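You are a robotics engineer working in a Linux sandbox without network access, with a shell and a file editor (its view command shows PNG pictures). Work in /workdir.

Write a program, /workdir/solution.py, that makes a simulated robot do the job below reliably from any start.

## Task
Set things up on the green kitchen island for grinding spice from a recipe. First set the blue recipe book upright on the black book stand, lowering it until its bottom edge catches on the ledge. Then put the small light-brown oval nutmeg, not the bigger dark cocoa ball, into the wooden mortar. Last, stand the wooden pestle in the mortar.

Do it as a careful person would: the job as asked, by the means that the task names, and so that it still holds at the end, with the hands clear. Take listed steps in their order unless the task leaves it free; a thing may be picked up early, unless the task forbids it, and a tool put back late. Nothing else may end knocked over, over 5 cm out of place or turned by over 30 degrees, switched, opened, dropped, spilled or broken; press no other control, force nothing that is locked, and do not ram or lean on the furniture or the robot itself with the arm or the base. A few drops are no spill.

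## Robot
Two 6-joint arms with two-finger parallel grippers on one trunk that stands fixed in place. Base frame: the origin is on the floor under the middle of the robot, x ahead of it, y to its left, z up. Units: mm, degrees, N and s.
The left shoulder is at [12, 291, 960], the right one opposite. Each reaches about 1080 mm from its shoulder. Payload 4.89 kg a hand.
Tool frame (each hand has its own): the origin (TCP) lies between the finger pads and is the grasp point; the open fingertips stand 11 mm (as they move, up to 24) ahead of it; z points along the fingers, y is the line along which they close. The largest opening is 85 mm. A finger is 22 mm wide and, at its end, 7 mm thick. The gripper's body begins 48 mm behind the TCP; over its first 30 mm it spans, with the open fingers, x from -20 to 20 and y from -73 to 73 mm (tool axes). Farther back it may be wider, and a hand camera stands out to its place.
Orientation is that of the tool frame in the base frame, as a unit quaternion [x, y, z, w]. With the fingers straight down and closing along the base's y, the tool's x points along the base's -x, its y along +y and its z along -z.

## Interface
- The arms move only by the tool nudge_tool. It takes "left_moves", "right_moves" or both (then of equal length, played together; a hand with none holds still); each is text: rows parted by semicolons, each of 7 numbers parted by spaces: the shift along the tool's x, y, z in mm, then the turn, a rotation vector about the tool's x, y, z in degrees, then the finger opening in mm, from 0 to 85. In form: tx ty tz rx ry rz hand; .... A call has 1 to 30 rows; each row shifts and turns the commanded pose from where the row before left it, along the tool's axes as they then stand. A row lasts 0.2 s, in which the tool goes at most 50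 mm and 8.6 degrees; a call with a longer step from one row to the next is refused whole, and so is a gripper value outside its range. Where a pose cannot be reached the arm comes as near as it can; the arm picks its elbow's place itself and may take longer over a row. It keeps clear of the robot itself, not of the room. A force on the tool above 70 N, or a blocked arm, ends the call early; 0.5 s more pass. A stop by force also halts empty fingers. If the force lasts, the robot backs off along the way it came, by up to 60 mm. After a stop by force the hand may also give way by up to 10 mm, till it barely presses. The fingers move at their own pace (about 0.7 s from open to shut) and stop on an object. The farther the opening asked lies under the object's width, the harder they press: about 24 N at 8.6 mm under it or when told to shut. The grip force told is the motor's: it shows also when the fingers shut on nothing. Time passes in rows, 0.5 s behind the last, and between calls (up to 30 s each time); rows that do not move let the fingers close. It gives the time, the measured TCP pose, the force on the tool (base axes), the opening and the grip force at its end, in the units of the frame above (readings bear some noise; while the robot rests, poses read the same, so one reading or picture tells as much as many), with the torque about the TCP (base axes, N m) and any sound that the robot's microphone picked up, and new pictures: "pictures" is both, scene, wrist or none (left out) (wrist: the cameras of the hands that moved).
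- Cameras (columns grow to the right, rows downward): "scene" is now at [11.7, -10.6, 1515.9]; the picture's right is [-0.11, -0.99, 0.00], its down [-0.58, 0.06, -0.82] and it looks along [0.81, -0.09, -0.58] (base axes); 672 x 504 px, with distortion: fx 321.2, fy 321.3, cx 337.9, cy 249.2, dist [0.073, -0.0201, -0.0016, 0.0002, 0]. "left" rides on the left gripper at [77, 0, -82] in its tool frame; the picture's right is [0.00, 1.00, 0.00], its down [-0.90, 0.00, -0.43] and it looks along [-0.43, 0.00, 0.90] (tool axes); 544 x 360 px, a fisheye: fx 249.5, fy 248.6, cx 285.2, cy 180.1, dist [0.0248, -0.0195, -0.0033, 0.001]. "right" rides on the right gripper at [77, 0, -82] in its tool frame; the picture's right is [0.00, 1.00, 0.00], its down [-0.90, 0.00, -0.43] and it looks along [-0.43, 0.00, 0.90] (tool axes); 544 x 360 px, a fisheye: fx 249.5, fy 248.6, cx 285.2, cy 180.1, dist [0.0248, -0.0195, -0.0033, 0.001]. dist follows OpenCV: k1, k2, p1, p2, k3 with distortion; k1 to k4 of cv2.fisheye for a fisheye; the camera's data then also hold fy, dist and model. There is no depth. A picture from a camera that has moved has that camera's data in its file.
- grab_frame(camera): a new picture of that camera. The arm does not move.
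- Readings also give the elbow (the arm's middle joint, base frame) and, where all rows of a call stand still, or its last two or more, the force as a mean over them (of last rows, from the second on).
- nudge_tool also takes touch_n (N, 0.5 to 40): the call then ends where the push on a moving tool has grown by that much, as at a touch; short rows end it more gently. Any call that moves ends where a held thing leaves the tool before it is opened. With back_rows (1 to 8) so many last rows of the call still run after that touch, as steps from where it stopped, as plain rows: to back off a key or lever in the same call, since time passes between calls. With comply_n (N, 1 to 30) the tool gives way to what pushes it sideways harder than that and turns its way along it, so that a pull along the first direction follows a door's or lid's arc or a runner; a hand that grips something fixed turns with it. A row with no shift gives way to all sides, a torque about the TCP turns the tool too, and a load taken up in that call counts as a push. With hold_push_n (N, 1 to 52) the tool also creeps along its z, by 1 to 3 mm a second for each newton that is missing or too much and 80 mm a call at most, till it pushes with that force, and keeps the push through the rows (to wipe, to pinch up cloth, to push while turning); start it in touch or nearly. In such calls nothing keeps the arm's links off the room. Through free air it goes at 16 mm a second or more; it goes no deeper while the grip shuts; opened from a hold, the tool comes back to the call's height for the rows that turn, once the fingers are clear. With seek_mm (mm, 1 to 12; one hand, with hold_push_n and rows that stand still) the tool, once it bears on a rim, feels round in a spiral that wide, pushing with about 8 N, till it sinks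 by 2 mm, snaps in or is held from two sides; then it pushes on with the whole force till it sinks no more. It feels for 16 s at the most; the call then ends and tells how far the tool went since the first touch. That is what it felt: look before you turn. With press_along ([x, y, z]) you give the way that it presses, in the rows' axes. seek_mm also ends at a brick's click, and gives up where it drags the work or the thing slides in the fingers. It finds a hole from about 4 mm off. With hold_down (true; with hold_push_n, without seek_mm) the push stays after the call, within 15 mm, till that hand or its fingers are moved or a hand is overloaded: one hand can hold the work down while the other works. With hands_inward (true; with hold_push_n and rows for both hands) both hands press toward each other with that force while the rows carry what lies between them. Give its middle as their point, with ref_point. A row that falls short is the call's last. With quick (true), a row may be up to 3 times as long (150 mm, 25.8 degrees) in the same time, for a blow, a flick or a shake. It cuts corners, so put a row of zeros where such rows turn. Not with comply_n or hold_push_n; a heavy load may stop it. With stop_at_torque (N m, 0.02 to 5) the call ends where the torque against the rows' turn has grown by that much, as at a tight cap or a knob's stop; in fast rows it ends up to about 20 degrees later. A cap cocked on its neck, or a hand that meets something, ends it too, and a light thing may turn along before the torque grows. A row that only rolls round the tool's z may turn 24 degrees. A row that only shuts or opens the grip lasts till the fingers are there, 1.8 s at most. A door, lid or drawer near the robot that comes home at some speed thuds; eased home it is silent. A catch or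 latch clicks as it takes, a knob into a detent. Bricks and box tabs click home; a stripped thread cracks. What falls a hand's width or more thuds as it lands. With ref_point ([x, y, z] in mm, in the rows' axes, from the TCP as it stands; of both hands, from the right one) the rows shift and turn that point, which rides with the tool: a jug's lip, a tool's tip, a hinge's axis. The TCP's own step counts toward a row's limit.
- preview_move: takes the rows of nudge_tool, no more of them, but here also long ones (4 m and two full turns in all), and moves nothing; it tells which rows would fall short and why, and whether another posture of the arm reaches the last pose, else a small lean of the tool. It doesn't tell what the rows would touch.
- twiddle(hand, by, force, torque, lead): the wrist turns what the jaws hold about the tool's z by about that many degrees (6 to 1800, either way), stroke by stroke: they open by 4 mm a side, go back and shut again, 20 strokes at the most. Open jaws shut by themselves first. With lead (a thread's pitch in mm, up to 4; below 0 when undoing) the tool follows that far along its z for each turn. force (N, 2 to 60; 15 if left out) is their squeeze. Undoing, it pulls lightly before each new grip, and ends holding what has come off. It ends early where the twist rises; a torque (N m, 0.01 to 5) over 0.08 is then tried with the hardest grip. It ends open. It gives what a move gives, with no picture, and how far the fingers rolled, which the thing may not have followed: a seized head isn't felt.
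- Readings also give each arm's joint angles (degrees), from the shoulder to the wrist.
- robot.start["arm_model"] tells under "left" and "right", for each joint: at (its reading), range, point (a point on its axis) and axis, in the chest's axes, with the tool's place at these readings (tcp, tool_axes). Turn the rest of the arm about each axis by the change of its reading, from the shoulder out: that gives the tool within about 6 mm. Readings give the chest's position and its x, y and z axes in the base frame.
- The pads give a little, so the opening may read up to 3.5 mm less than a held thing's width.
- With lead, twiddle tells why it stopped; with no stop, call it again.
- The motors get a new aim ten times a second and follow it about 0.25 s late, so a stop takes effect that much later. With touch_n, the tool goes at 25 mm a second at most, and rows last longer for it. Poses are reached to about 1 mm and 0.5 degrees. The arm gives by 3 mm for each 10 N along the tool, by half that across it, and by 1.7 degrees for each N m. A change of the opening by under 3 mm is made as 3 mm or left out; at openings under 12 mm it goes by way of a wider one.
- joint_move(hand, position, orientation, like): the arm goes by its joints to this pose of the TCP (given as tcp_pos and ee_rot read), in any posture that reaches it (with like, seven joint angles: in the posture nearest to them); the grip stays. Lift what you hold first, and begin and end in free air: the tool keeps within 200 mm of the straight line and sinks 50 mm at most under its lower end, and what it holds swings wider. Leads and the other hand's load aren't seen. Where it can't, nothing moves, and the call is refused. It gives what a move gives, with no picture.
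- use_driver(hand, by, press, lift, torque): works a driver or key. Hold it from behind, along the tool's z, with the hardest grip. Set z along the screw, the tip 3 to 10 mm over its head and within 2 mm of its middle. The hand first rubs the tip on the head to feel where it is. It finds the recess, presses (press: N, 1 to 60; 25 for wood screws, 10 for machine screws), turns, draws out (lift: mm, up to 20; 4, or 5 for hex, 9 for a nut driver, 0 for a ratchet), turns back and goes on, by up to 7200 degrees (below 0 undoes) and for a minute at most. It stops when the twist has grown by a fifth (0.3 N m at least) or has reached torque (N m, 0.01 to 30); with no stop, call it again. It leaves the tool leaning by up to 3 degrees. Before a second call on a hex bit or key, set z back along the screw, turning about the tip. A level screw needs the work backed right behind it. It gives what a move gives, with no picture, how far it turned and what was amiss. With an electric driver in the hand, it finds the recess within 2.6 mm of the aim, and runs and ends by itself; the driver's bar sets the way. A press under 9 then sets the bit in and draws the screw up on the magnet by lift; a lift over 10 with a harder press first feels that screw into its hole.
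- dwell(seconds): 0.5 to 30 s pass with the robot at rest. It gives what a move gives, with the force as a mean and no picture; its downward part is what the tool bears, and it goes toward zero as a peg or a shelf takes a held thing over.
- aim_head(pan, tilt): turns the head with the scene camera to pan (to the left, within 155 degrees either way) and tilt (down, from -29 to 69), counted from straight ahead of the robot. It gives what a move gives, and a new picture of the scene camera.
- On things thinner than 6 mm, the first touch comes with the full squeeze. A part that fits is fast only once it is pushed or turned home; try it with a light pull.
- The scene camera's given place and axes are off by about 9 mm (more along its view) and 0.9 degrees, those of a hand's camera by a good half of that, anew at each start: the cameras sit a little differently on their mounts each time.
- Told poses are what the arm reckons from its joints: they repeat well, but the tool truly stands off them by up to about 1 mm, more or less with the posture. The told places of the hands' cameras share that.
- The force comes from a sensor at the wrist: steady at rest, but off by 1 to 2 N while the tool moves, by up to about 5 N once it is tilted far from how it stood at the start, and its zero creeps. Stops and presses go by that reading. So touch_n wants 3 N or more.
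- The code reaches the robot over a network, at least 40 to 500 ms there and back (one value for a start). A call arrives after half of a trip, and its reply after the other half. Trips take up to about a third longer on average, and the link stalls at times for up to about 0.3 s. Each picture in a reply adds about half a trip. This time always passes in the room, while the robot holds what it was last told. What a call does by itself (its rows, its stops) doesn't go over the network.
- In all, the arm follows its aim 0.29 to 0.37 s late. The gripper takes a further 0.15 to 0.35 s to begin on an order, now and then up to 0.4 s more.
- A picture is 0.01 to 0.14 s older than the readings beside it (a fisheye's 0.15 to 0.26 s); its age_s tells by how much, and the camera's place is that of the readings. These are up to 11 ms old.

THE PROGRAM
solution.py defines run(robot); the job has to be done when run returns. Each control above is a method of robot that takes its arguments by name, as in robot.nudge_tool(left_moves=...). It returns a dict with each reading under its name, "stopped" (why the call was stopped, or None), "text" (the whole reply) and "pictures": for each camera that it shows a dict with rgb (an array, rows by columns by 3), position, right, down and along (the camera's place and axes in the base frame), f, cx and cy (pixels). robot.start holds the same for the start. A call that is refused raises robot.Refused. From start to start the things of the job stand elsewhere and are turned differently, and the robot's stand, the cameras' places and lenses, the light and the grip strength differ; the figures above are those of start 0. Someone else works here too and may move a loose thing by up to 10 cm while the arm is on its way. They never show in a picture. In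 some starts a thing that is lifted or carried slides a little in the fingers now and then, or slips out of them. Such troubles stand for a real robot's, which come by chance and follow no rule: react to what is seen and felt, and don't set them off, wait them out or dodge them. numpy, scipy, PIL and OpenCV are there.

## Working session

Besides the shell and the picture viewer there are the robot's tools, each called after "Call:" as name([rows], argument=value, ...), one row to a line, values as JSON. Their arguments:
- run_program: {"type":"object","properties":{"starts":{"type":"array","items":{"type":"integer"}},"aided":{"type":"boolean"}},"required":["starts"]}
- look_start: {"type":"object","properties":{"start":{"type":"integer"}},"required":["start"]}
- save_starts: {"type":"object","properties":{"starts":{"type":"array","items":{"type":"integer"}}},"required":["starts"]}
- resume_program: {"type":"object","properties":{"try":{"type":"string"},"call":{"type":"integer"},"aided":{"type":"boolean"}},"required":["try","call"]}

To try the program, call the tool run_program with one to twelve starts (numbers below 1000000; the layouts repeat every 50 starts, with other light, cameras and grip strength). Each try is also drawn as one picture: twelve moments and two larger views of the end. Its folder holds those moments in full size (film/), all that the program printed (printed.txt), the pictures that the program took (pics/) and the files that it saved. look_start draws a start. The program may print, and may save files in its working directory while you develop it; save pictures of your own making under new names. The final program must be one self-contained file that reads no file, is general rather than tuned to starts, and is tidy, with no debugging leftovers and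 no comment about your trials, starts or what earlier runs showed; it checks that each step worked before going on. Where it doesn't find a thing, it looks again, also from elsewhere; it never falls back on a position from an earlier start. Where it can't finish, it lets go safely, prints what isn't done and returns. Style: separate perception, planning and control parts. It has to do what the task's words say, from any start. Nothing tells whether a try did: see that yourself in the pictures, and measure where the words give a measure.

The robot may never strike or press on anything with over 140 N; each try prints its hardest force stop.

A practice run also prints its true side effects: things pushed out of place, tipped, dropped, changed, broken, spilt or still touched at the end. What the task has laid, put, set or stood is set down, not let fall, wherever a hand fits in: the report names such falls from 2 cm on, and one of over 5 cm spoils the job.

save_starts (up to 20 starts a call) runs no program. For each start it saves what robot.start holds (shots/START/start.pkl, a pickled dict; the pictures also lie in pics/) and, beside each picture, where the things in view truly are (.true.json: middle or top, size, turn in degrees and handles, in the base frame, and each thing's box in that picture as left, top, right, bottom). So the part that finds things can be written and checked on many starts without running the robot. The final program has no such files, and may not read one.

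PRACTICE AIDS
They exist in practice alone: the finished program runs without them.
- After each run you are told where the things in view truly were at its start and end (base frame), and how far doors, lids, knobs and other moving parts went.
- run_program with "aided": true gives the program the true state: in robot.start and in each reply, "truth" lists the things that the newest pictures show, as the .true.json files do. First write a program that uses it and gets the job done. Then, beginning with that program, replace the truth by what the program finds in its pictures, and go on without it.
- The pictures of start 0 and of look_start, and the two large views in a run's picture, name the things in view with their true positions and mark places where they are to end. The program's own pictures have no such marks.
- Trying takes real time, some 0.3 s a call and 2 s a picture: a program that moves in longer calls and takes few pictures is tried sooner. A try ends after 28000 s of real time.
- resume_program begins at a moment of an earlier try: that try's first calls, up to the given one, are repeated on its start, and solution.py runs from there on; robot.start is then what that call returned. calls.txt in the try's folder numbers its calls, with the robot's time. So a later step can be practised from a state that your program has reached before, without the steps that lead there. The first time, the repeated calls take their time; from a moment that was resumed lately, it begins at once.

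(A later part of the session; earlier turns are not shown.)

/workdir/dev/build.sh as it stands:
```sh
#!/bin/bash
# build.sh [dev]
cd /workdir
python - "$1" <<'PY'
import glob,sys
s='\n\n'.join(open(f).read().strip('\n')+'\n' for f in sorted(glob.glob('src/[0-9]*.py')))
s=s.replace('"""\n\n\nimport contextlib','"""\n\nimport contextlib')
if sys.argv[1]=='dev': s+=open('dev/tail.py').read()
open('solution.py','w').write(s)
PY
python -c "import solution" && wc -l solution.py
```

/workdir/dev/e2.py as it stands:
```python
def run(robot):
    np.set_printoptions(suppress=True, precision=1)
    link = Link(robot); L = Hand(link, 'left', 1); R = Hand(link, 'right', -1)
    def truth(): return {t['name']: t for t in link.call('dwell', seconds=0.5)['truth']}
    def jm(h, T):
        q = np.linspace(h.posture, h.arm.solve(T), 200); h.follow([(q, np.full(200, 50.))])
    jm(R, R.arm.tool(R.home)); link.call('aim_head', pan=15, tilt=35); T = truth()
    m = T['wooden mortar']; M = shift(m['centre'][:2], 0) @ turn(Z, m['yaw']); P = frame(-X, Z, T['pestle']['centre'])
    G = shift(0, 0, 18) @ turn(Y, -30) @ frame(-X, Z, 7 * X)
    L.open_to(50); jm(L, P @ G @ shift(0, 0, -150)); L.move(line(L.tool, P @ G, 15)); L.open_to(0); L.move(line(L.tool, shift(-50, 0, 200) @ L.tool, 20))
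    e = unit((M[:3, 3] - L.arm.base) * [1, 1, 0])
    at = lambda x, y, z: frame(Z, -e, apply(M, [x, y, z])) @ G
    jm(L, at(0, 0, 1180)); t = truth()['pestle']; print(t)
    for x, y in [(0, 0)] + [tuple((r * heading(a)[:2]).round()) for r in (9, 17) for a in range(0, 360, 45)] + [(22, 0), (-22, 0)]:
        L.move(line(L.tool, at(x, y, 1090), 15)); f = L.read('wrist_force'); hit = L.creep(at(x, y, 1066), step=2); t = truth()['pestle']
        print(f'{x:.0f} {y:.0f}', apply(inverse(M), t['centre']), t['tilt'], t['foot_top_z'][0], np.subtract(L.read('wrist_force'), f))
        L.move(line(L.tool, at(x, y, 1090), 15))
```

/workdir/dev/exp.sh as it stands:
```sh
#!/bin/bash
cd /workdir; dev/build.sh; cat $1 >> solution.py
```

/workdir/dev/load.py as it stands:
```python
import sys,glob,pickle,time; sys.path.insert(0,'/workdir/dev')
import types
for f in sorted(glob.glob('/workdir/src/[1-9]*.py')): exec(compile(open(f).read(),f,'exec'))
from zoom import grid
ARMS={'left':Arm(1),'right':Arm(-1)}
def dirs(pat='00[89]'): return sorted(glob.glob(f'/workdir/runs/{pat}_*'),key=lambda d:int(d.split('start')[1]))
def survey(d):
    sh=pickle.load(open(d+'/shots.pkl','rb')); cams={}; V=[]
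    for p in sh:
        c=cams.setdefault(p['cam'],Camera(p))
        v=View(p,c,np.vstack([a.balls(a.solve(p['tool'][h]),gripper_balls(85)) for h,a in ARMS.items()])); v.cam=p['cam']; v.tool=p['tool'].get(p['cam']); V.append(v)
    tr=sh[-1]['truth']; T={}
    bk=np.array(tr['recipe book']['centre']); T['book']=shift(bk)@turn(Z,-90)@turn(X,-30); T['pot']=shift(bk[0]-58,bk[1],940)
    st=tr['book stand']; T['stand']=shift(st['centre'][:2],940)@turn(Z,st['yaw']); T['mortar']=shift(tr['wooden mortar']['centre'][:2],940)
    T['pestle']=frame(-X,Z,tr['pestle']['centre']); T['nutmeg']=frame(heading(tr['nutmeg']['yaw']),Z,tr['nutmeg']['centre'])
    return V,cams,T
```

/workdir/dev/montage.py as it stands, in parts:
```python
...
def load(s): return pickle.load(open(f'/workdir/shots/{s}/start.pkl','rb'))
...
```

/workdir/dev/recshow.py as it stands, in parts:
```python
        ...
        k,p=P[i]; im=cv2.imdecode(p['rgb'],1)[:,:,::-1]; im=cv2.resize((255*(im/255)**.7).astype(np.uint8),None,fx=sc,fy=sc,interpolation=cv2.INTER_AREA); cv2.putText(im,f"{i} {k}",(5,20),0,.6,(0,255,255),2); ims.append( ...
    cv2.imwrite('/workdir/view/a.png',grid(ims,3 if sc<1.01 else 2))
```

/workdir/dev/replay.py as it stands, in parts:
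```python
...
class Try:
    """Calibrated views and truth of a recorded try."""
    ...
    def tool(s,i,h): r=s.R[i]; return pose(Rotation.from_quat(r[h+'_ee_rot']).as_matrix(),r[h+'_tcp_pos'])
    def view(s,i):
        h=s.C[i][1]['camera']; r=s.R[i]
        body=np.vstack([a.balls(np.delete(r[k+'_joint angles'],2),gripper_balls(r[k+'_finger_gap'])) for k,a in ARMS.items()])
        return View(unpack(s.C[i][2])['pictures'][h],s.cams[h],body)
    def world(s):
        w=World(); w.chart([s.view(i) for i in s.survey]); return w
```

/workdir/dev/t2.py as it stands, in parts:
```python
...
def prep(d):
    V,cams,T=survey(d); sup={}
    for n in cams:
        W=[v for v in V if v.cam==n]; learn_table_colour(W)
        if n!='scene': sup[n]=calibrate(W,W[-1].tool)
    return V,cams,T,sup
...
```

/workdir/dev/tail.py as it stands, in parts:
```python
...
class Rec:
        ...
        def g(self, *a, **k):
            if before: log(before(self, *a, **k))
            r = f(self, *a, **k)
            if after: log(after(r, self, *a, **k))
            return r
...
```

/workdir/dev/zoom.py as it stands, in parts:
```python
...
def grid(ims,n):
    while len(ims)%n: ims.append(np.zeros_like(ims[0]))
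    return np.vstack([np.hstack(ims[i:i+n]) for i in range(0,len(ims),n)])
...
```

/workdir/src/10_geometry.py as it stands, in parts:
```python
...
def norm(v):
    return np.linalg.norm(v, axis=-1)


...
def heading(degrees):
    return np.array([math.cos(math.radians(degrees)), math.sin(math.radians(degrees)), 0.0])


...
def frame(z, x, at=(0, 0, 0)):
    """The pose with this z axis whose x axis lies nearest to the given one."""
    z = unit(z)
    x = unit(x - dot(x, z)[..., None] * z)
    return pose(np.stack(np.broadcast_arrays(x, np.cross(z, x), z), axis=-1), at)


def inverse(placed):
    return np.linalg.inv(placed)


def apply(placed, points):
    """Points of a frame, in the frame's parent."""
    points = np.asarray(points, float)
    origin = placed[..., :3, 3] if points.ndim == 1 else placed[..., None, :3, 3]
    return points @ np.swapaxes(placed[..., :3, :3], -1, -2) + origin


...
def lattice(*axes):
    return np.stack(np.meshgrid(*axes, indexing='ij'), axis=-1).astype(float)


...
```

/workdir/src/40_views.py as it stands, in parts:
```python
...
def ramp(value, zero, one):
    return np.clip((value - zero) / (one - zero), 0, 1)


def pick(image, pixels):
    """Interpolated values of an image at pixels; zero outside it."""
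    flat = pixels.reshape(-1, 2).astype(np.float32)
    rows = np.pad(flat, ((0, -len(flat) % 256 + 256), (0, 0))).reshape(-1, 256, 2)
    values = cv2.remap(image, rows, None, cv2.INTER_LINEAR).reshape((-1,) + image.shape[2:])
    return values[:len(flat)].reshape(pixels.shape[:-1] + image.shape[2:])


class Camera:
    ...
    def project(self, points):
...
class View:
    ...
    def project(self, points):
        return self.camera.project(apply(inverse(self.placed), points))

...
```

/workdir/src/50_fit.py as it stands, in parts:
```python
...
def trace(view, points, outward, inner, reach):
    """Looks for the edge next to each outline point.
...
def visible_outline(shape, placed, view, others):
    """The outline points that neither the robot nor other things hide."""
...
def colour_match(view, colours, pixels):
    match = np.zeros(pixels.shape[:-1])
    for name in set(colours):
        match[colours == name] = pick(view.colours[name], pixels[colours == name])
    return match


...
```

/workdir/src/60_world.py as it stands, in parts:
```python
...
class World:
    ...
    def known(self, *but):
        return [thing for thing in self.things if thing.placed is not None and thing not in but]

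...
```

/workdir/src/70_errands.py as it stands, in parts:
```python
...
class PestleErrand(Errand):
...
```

Call:
run_program(starts=[2], aided=true)

```text
start 2: the program crashed; ended at 22 s after 8 calls; force stops 0; side effects: pestle is still touched; picture: runs/012_start2/film.png
truly, at the start (base frame, mm): recipe book middle [638.0, -390.0, 1048.0], turned -90.0 degrees; book stand middle [696.0, -73.0, 1041.0], turned -49.0 degrees; nutmeg middle [510.0, 307.0, 950.0], turned 47.0 degrees; wooden mortar middle [768.0, 196.0, 993.0], turned 57.0 degrees; pestle middle [809.0, 363.0, 961.0], turned -180.0 degrees
truly, at the end (base frame, mm): recipe book middle [638.0, -390.0, 1048.0], turned -90.0 degrees; book stand middle [696.0, -73.0, 1041.0], turned -49.0 degrees; nutmeg middle [510.0, 307.0, 950.0], turned 47.0 degrees; wooden mortar middle [768.0, 196.0, 993.0], turned 57.0 degrees; pestle middle [760.0, 364.0, 1160.0], turned -180.0 degrees; lid middle [760.0, 470.0, 1052.0], turned -100.0 degrees; red peas storage jar middle [760.0, 470.0, 999.0], turned -100.0 degrees; lid middle [840.0, 565.0, 1052.0], turned -100.0 degrees; corn storage jar middle [840.0, 565.0, 999.0], turned -100.0 degrees; water jug middle [956.0, 460.0, 1013.0], turned -180.0 degrees; cocoa ball middle [570.0, 230.0, 956.0], turned 90.0 degrees; swizzle paddle middle [925.0, 180.0, 945.0], turned 94.0 degrees; orange half middle [1060.0, 276.0, 973.0], turned 90.0 degrees; soup pot middle [580.0, -390.0, 1020.0], turned 90.0 degrees; orange half middle [1060.0, 188.0, 973.0], turned 90.0 degrees; wooden board middle [1080.0, 190.0, 948.0], turned 93.0 degrees
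  r = _umath_linalg.det(a, signature=signature)
Traceback (most recent call last):
  File "solution.py", line 1574, in run
    jm(L, at(0, 0, 1180)); t = truth()['pestle']; print(t)
    ~~^^^^^^^^^^^^^^^^^^^
  File "solution.py", line 1567, in jm
    q = np.linspace(h.posture, h.arm.solve(T), 200); h.follow([(q, np.full(200, 50.))])
                                                     ~~~~~~~~^^^^^^^^^^^^^^^^^^^^^^^^^^
  File "solution.py", line 1325, in follow
    step = difference(tools[-1], following)
  File "solution.py", line 94, in difference
    return np.r_[step[:3, 3], Rotation.from_matrix(step[:3, :3]).as_rotvec(degrees=True)]
                              ~~~~~~~~~~~~~~~~~~~~^^^^^^^^^^^^^^
  File "scipy/spatial/transform/_rotation.pyx", line 1159, in scipy.spatial.transform._rotation.Rotation.from_matrix
numpy.linalg.LinAlgError: SVD did not converge
```

```bash
cd /workdir; sed -i 's/frame(-X, Z, 7 \* X)/frame(-X, -Z, 7 * X)/; s/shift(0, 0, 18) @ turn(Y, -30)/shift(0, 0, 25) @ turn(Y, -35)/' dev/e2.py; dev/exp.sh dev/e2.py
```

```text
1560 solution.py
```

Call:
run_program(starts=[10], aided=true)

```text
start 10: the program ran to its end; ended at 153 s after 88 calls; force stops 0; side effects: pestle is still touched; picture: runs/013_start10/film.png
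truly, at the start (base frame, mm): recipe book middle [588.0, -340.0, 1048.0], turned -90.0 degrees; book stand middle [796.0, -70.0, 1041.0], turned 5.0 degrees; nutmeg middle [577.0, -48.0, 950.0], turned 73.0 degrees; wooden mortar middle [676.0, 201.0, 993.0], turned 41.0 degrees; pestle middle [759.0, 414.0, 961.0], turned -180.0 degrees
truly, at the end (base frame, mm): recipe book middle [588.0, -340.0, 1048.0], turned -90.0 degrees; book stand middle [796.0, -70.0, 1041.0], turned 5.0 degrees; nutmeg middle [577.0, -48.0, 950.0], turned 73.0 degrees; wooden mortar middle [676.0, 201.0, 993.0], turned 41.0 degrees; pestle middle [659.0, 186.0, 1082.0], turned -21.0 degrees; cocoa ball middle [520.0, 280.0, 956.0], turned 90.0 degrees; swizzle paddle middle [875.0, 230.0, 945.0], turned 94.0 degrees; lid middle [710.0, 520.0, 1052.0], turned -100.0 degrees; red peas storage jar middle [710.0, 520.0, 999.0], turned -100.0 degrees; soup pot middle [530.0, -340.0, 1020.0], turned 90.0 degrees; orange half middle [1010.0, 150.0, 973.0], turned 90.0 degrees; orange half middle [1010.0, 238.0, 973.0], turned 90.0 degrees; orange half middle [1010.0, 326.0, 973.0], turned 90.0 degrees; wooden board middle [1030.0, 240.0, 948.0], turned 93.0 degrees; water jug middle [906.0, 510.0, 1013.0], turned -180.0 degrees
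{'name': 'pestle', 'centre': [676.0, 200.0, 1180.0], 'size': [200.0, 46.0, 46.0], 'yaw': -3.0, 'tilt': 88, 'foot_top_z': [1079.0, 1281.0]}
0 0 [  -0.7   -0.8 1076. ] 88 976.0 [0.  0.4 2.5]
9 0 [   8.6   -0.8 1075. ] 88 975.0 [0.2 0.  2.8]
6 6 [   5.3    4.6 1075. ] 89 975.0 [-0.3  0.3  3.3]
0 9 [  -1.2    7.7 1076. ] 88 975.0 [-0.2  0.1  2. ]
-6 6 [  -6.7    4.5 1076. ] 88 975.0 [0.2 0.2 2.9]
-9 0 [  -9.2    0.1 1077. ] 88 976.0 [ 0.4 -0.4  2.5]
-6 -6 [  -7.3   -6.9 1076. ] 88 975.0 [0.  0.1 3.4]
-0 -9 [  -0.7  -10.  1076. ] 89 976.0 [0.  0.3 2.5]
6 -6 [   5.5   -7.4 1076. ] 88 975.0 [0.1 0.3 2.8]
17 0 [  16.4   -1.  1075. ] 89 975.0 [0.5 0.  3.1]
12 12 [  12.    10.8 1075. ] 88 975.0 [0.1 0.9 2.5]
0 17 [  -1.2   16.9 1076. ] 88 975.0 [ 0.1 -0.4  1.9]
-12 12 [ -12.1   10.5 1076. ] 88 976.0 [-0.3  0.3  2.6]
-17 0 [ -18.4    0.1 1076. ] 88 976.0 [-0.1 -0.4  3.2]
-12 -12 [ -13.3  -12.3 1076. ] 89 975.0 [-0.6  0.1  2.8]
-0 -17 [  -2.3  -17.9 1076. ] 88 976.0 [0.3 0.1 2.7]
12 -12 [  10.9  -13.4 1075. ] 88 975.0 [ 0.2 -0.1  2.3]
22 0 [  21.4   -1.3 1075. ] 89 975.0 [0.7 0.  2.8]
-22 0 [ -22.6   -1.6 1077. ] 89 976.0 [ 0.2 -0.7  2.2]
```

```bash
cd /workdir; cat >> dev/replay.py <<'EOF'
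def overlay(v,things,w,label='',sc=.88):
    im=np.ascontiguousarray((255*(v.rgb[:,:,::-1]/255)**.7).astype(np.uint8)); im[v.uncovered<.5]=im[v.uncovered<.5]*[1,.7,1]
    im=cv2.resize(im,None,fx=sc,fy=sc,interpolation=cv2.INTER_AREA)
    for t in things:
        P,O,Cn=visible_outline(t.shape,t.placed,v,w.known(t,w.nutmeg))
        if not len(P): continue
        n,f,c=trace(v,P,O,lambda at:colour_match(v,Cn,at),2.5); g=c*ramp(abs(f),2,1)
        for p,k in zip(v.project(P),g): cv2.circle(im,tuple(((p+.5)*sc).astype(int)),1,(0,int(255*k),int(255*(1-k))),-1)
        label+=f' {g.mean():.2f}'
    cv2.putText(im,label,(5,20),0,.6,(0,255,255),2); return im
def show(ims,n=3): cv2.imwrite('/workdir/view/a.png',grid(ims,n))
EOF
cat > dev/t11.py <<'EOF'
from replay import *
t=Try('010_start2'); w=t.world(); ims=[]
G=[g for g in PestleErrand(w).grasps.poses if norm(g[:3,3]-[7,0,20])<3 and abs(g[2,2]+.26)<.02]
for i in (88,89,91,92,94,97,100,101):
    if i not in t.shots: continue
    T=t.tool(i,'left'); g=[g for g in G if g[2,0]>0][0]; w.pestle.placed=T@inverse(g)
    ims.append(overlay(t.view(i),[w.mortar,w.pestle],w,str(i)))
c=np.array(t.truths[105]['pestle']['centre']); w.pestle.placed=frame(heading(-62)*math.cos(.646)+Z*math.sin(.646),Z,c)
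for i in (104,105): ims.append(overlay(t.view(i),[w.mortar,w.pestle],w,str(i)))
show(ims)
EOF
python dev/t11.py
```

```text
(no output)
```

View /workdir/view/a.png

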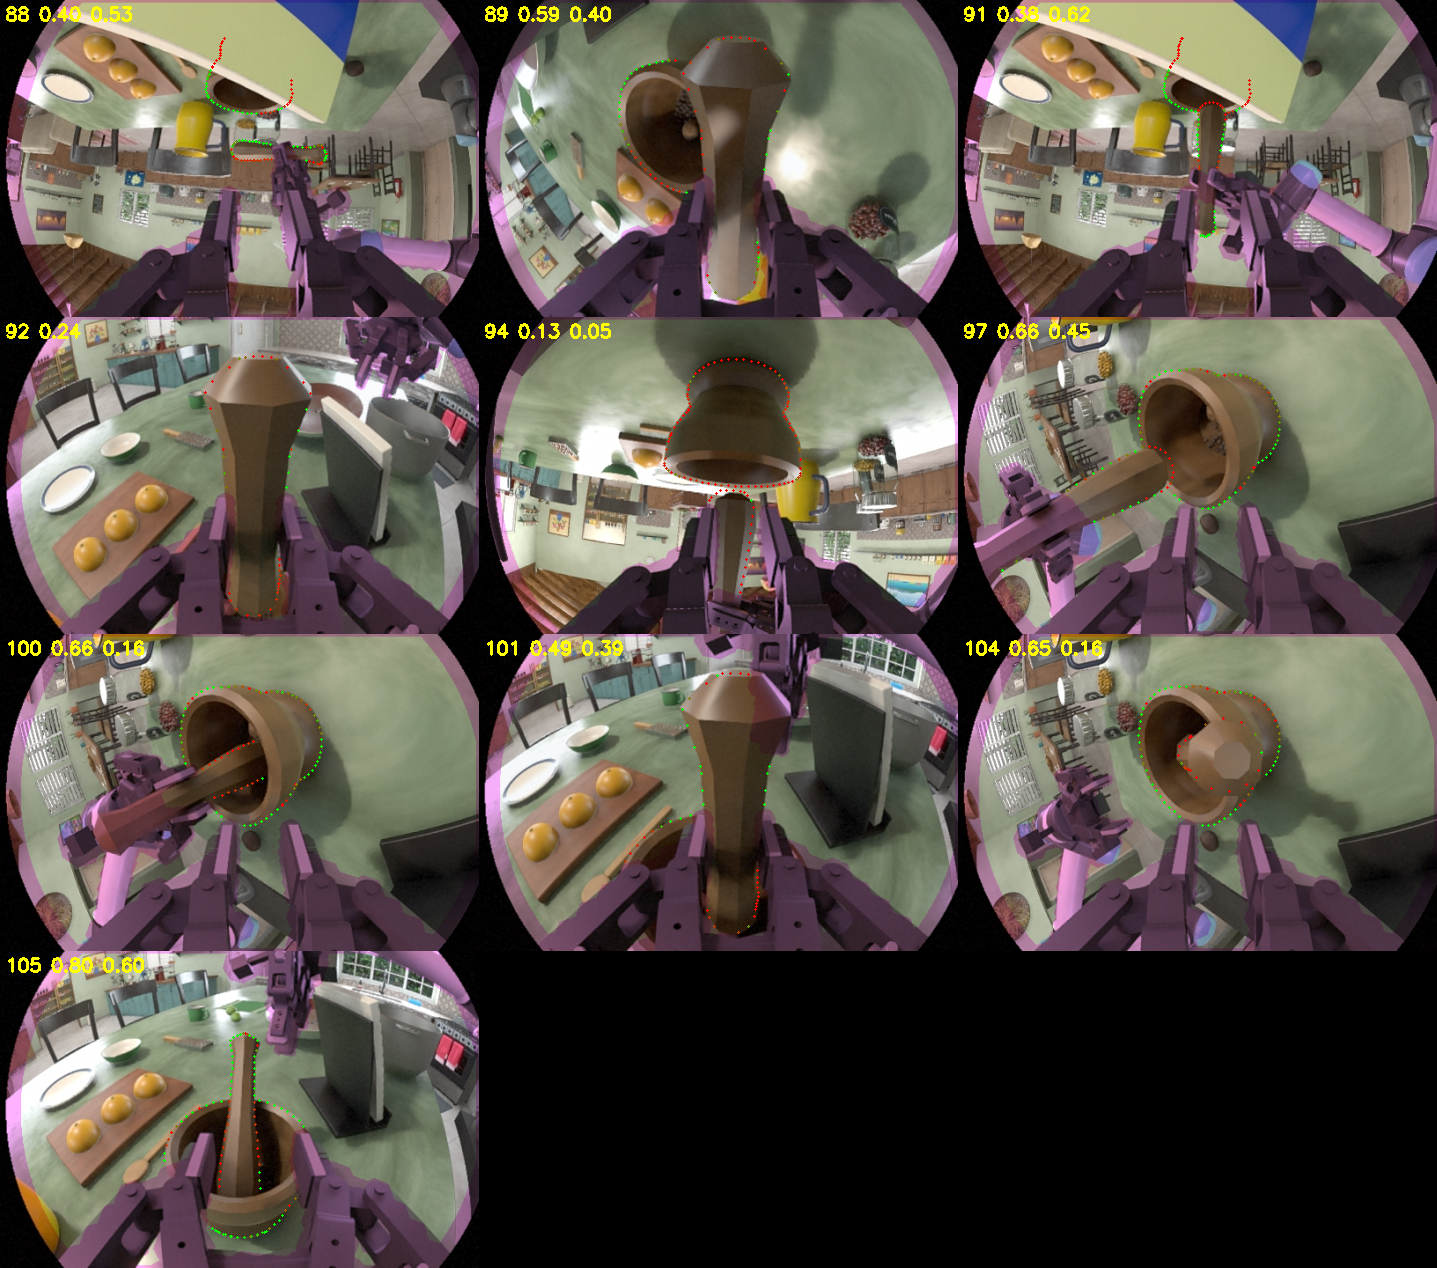

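```bash
cd /workdir; cat > dev/t12.py <<'EOF'
from t2 import *
def rough_side(M,views,dbg=None):
    spots=lattice(range(-44,45),range(-44,45),[37])[:,:,0]; pts=apply(M,spots); tot=0; wt=0
    for v in views:
        e=apply(inverse(M),v.eye); rim=spots+(e-spots)*(105-37)/(e[2]-37); px=v.project(pts)
        shown=(norm(rim[...,:2])<55)&(norm(spots[...,:2])<36)&(pick(v.uncovered,px)>.99)
        L=pick(v.tints,px)[...,2]
        pits=cv2.morphologyEx(L,cv2.MORPH_BLACKHAT,cv2.getStructuringElement(cv2.MORPH_ELLIPSE,(9,9)))
        shown=ndimage.binary_erosion(shown,iterations=3); w=shown*(300/norm(e))**4
        if shown.sum()>300:
            tot=tot+w*np.minimum(pits/ (pits[shown].mean()+1e-3),3); wt=wt+w
            if dbg is not None: dbg.append(np.hstack([np.clip((L-L[shown].mean())*100+128,0,255)*shown,np.clip(pits*600,0,255)*shown]))
    if np.isscalar(wt): return None
    s=tot/(wt+1e-9); m=np.sum(tot)/np.sum(wt); k=wt>0
    d=((s-m)*np.minimum(wt,np.median(wt[k])))[...,None]*spots[...,:2]; d=d.sum((0,1))/np.minimum(wt,np.median(wt[k])).sum()
    return math.degrees(math.atan2(d[1],d[0])),norm(d),k.mean()
dbg=[]
for d in dirs():
    V,cams,T,_=prep(d); yaw=pickle.load(open(d+'/shots.pkl','rb'))[-1]['truth']['wooden mortar']['yaw']; n=len(dbg)
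    r=rough_side(T['mortar'],V[3:13],dbg); print(d.split('start')[1],len(dbg)-n,r and f'{(r[0]-yaw)%360-180:.0f} {r[1]:.1f} {r[2]:.2f}',end=' | ')
cv2.imwrite('/workdir/view/a.png',grid([cv2.cvtColor(x.astype(np.uint8),cv2.COLOR_GRAY2BGR) for x in dbg[:35]],7))
EOF
python dev/t12.py
```

```text
0 7 30 5.0 0.44 | 1 7 29 4.2 0.44 | 2 6 6 5.5 0.44 | 3 7 -4 6.3 0.44 | 4 3 1 3.8 0.44 | 5 4 6 7.5 0.44 | 6 5 25 5.9 0.44 | 7 4 -8 6.2 0.44 | 8 5 -8 6.4 0.44 | 9 3 6 6.9 0.44 | 10 7 -0 5.6 0.44 | 11 4 -11 7.2 0.44 | 12 3 2 7.0 0.44 | 13 7 5 5.6 0.44 | 14 7 -6 5.1 0.44 | 15 5 1 6.9 0.44 | 16 6 12 7.7 0.44 | 17 7 5 5.9 0.44 | 18 7 12 3.4 0.44 | 19 7 7 6.2 0.44 | 20 5 53 3.6 0.44 | 21 6 12 6.1 0.44 | 23 5 4 5.7 0.44 | 24 7 6 7.1 0.44 | 
```

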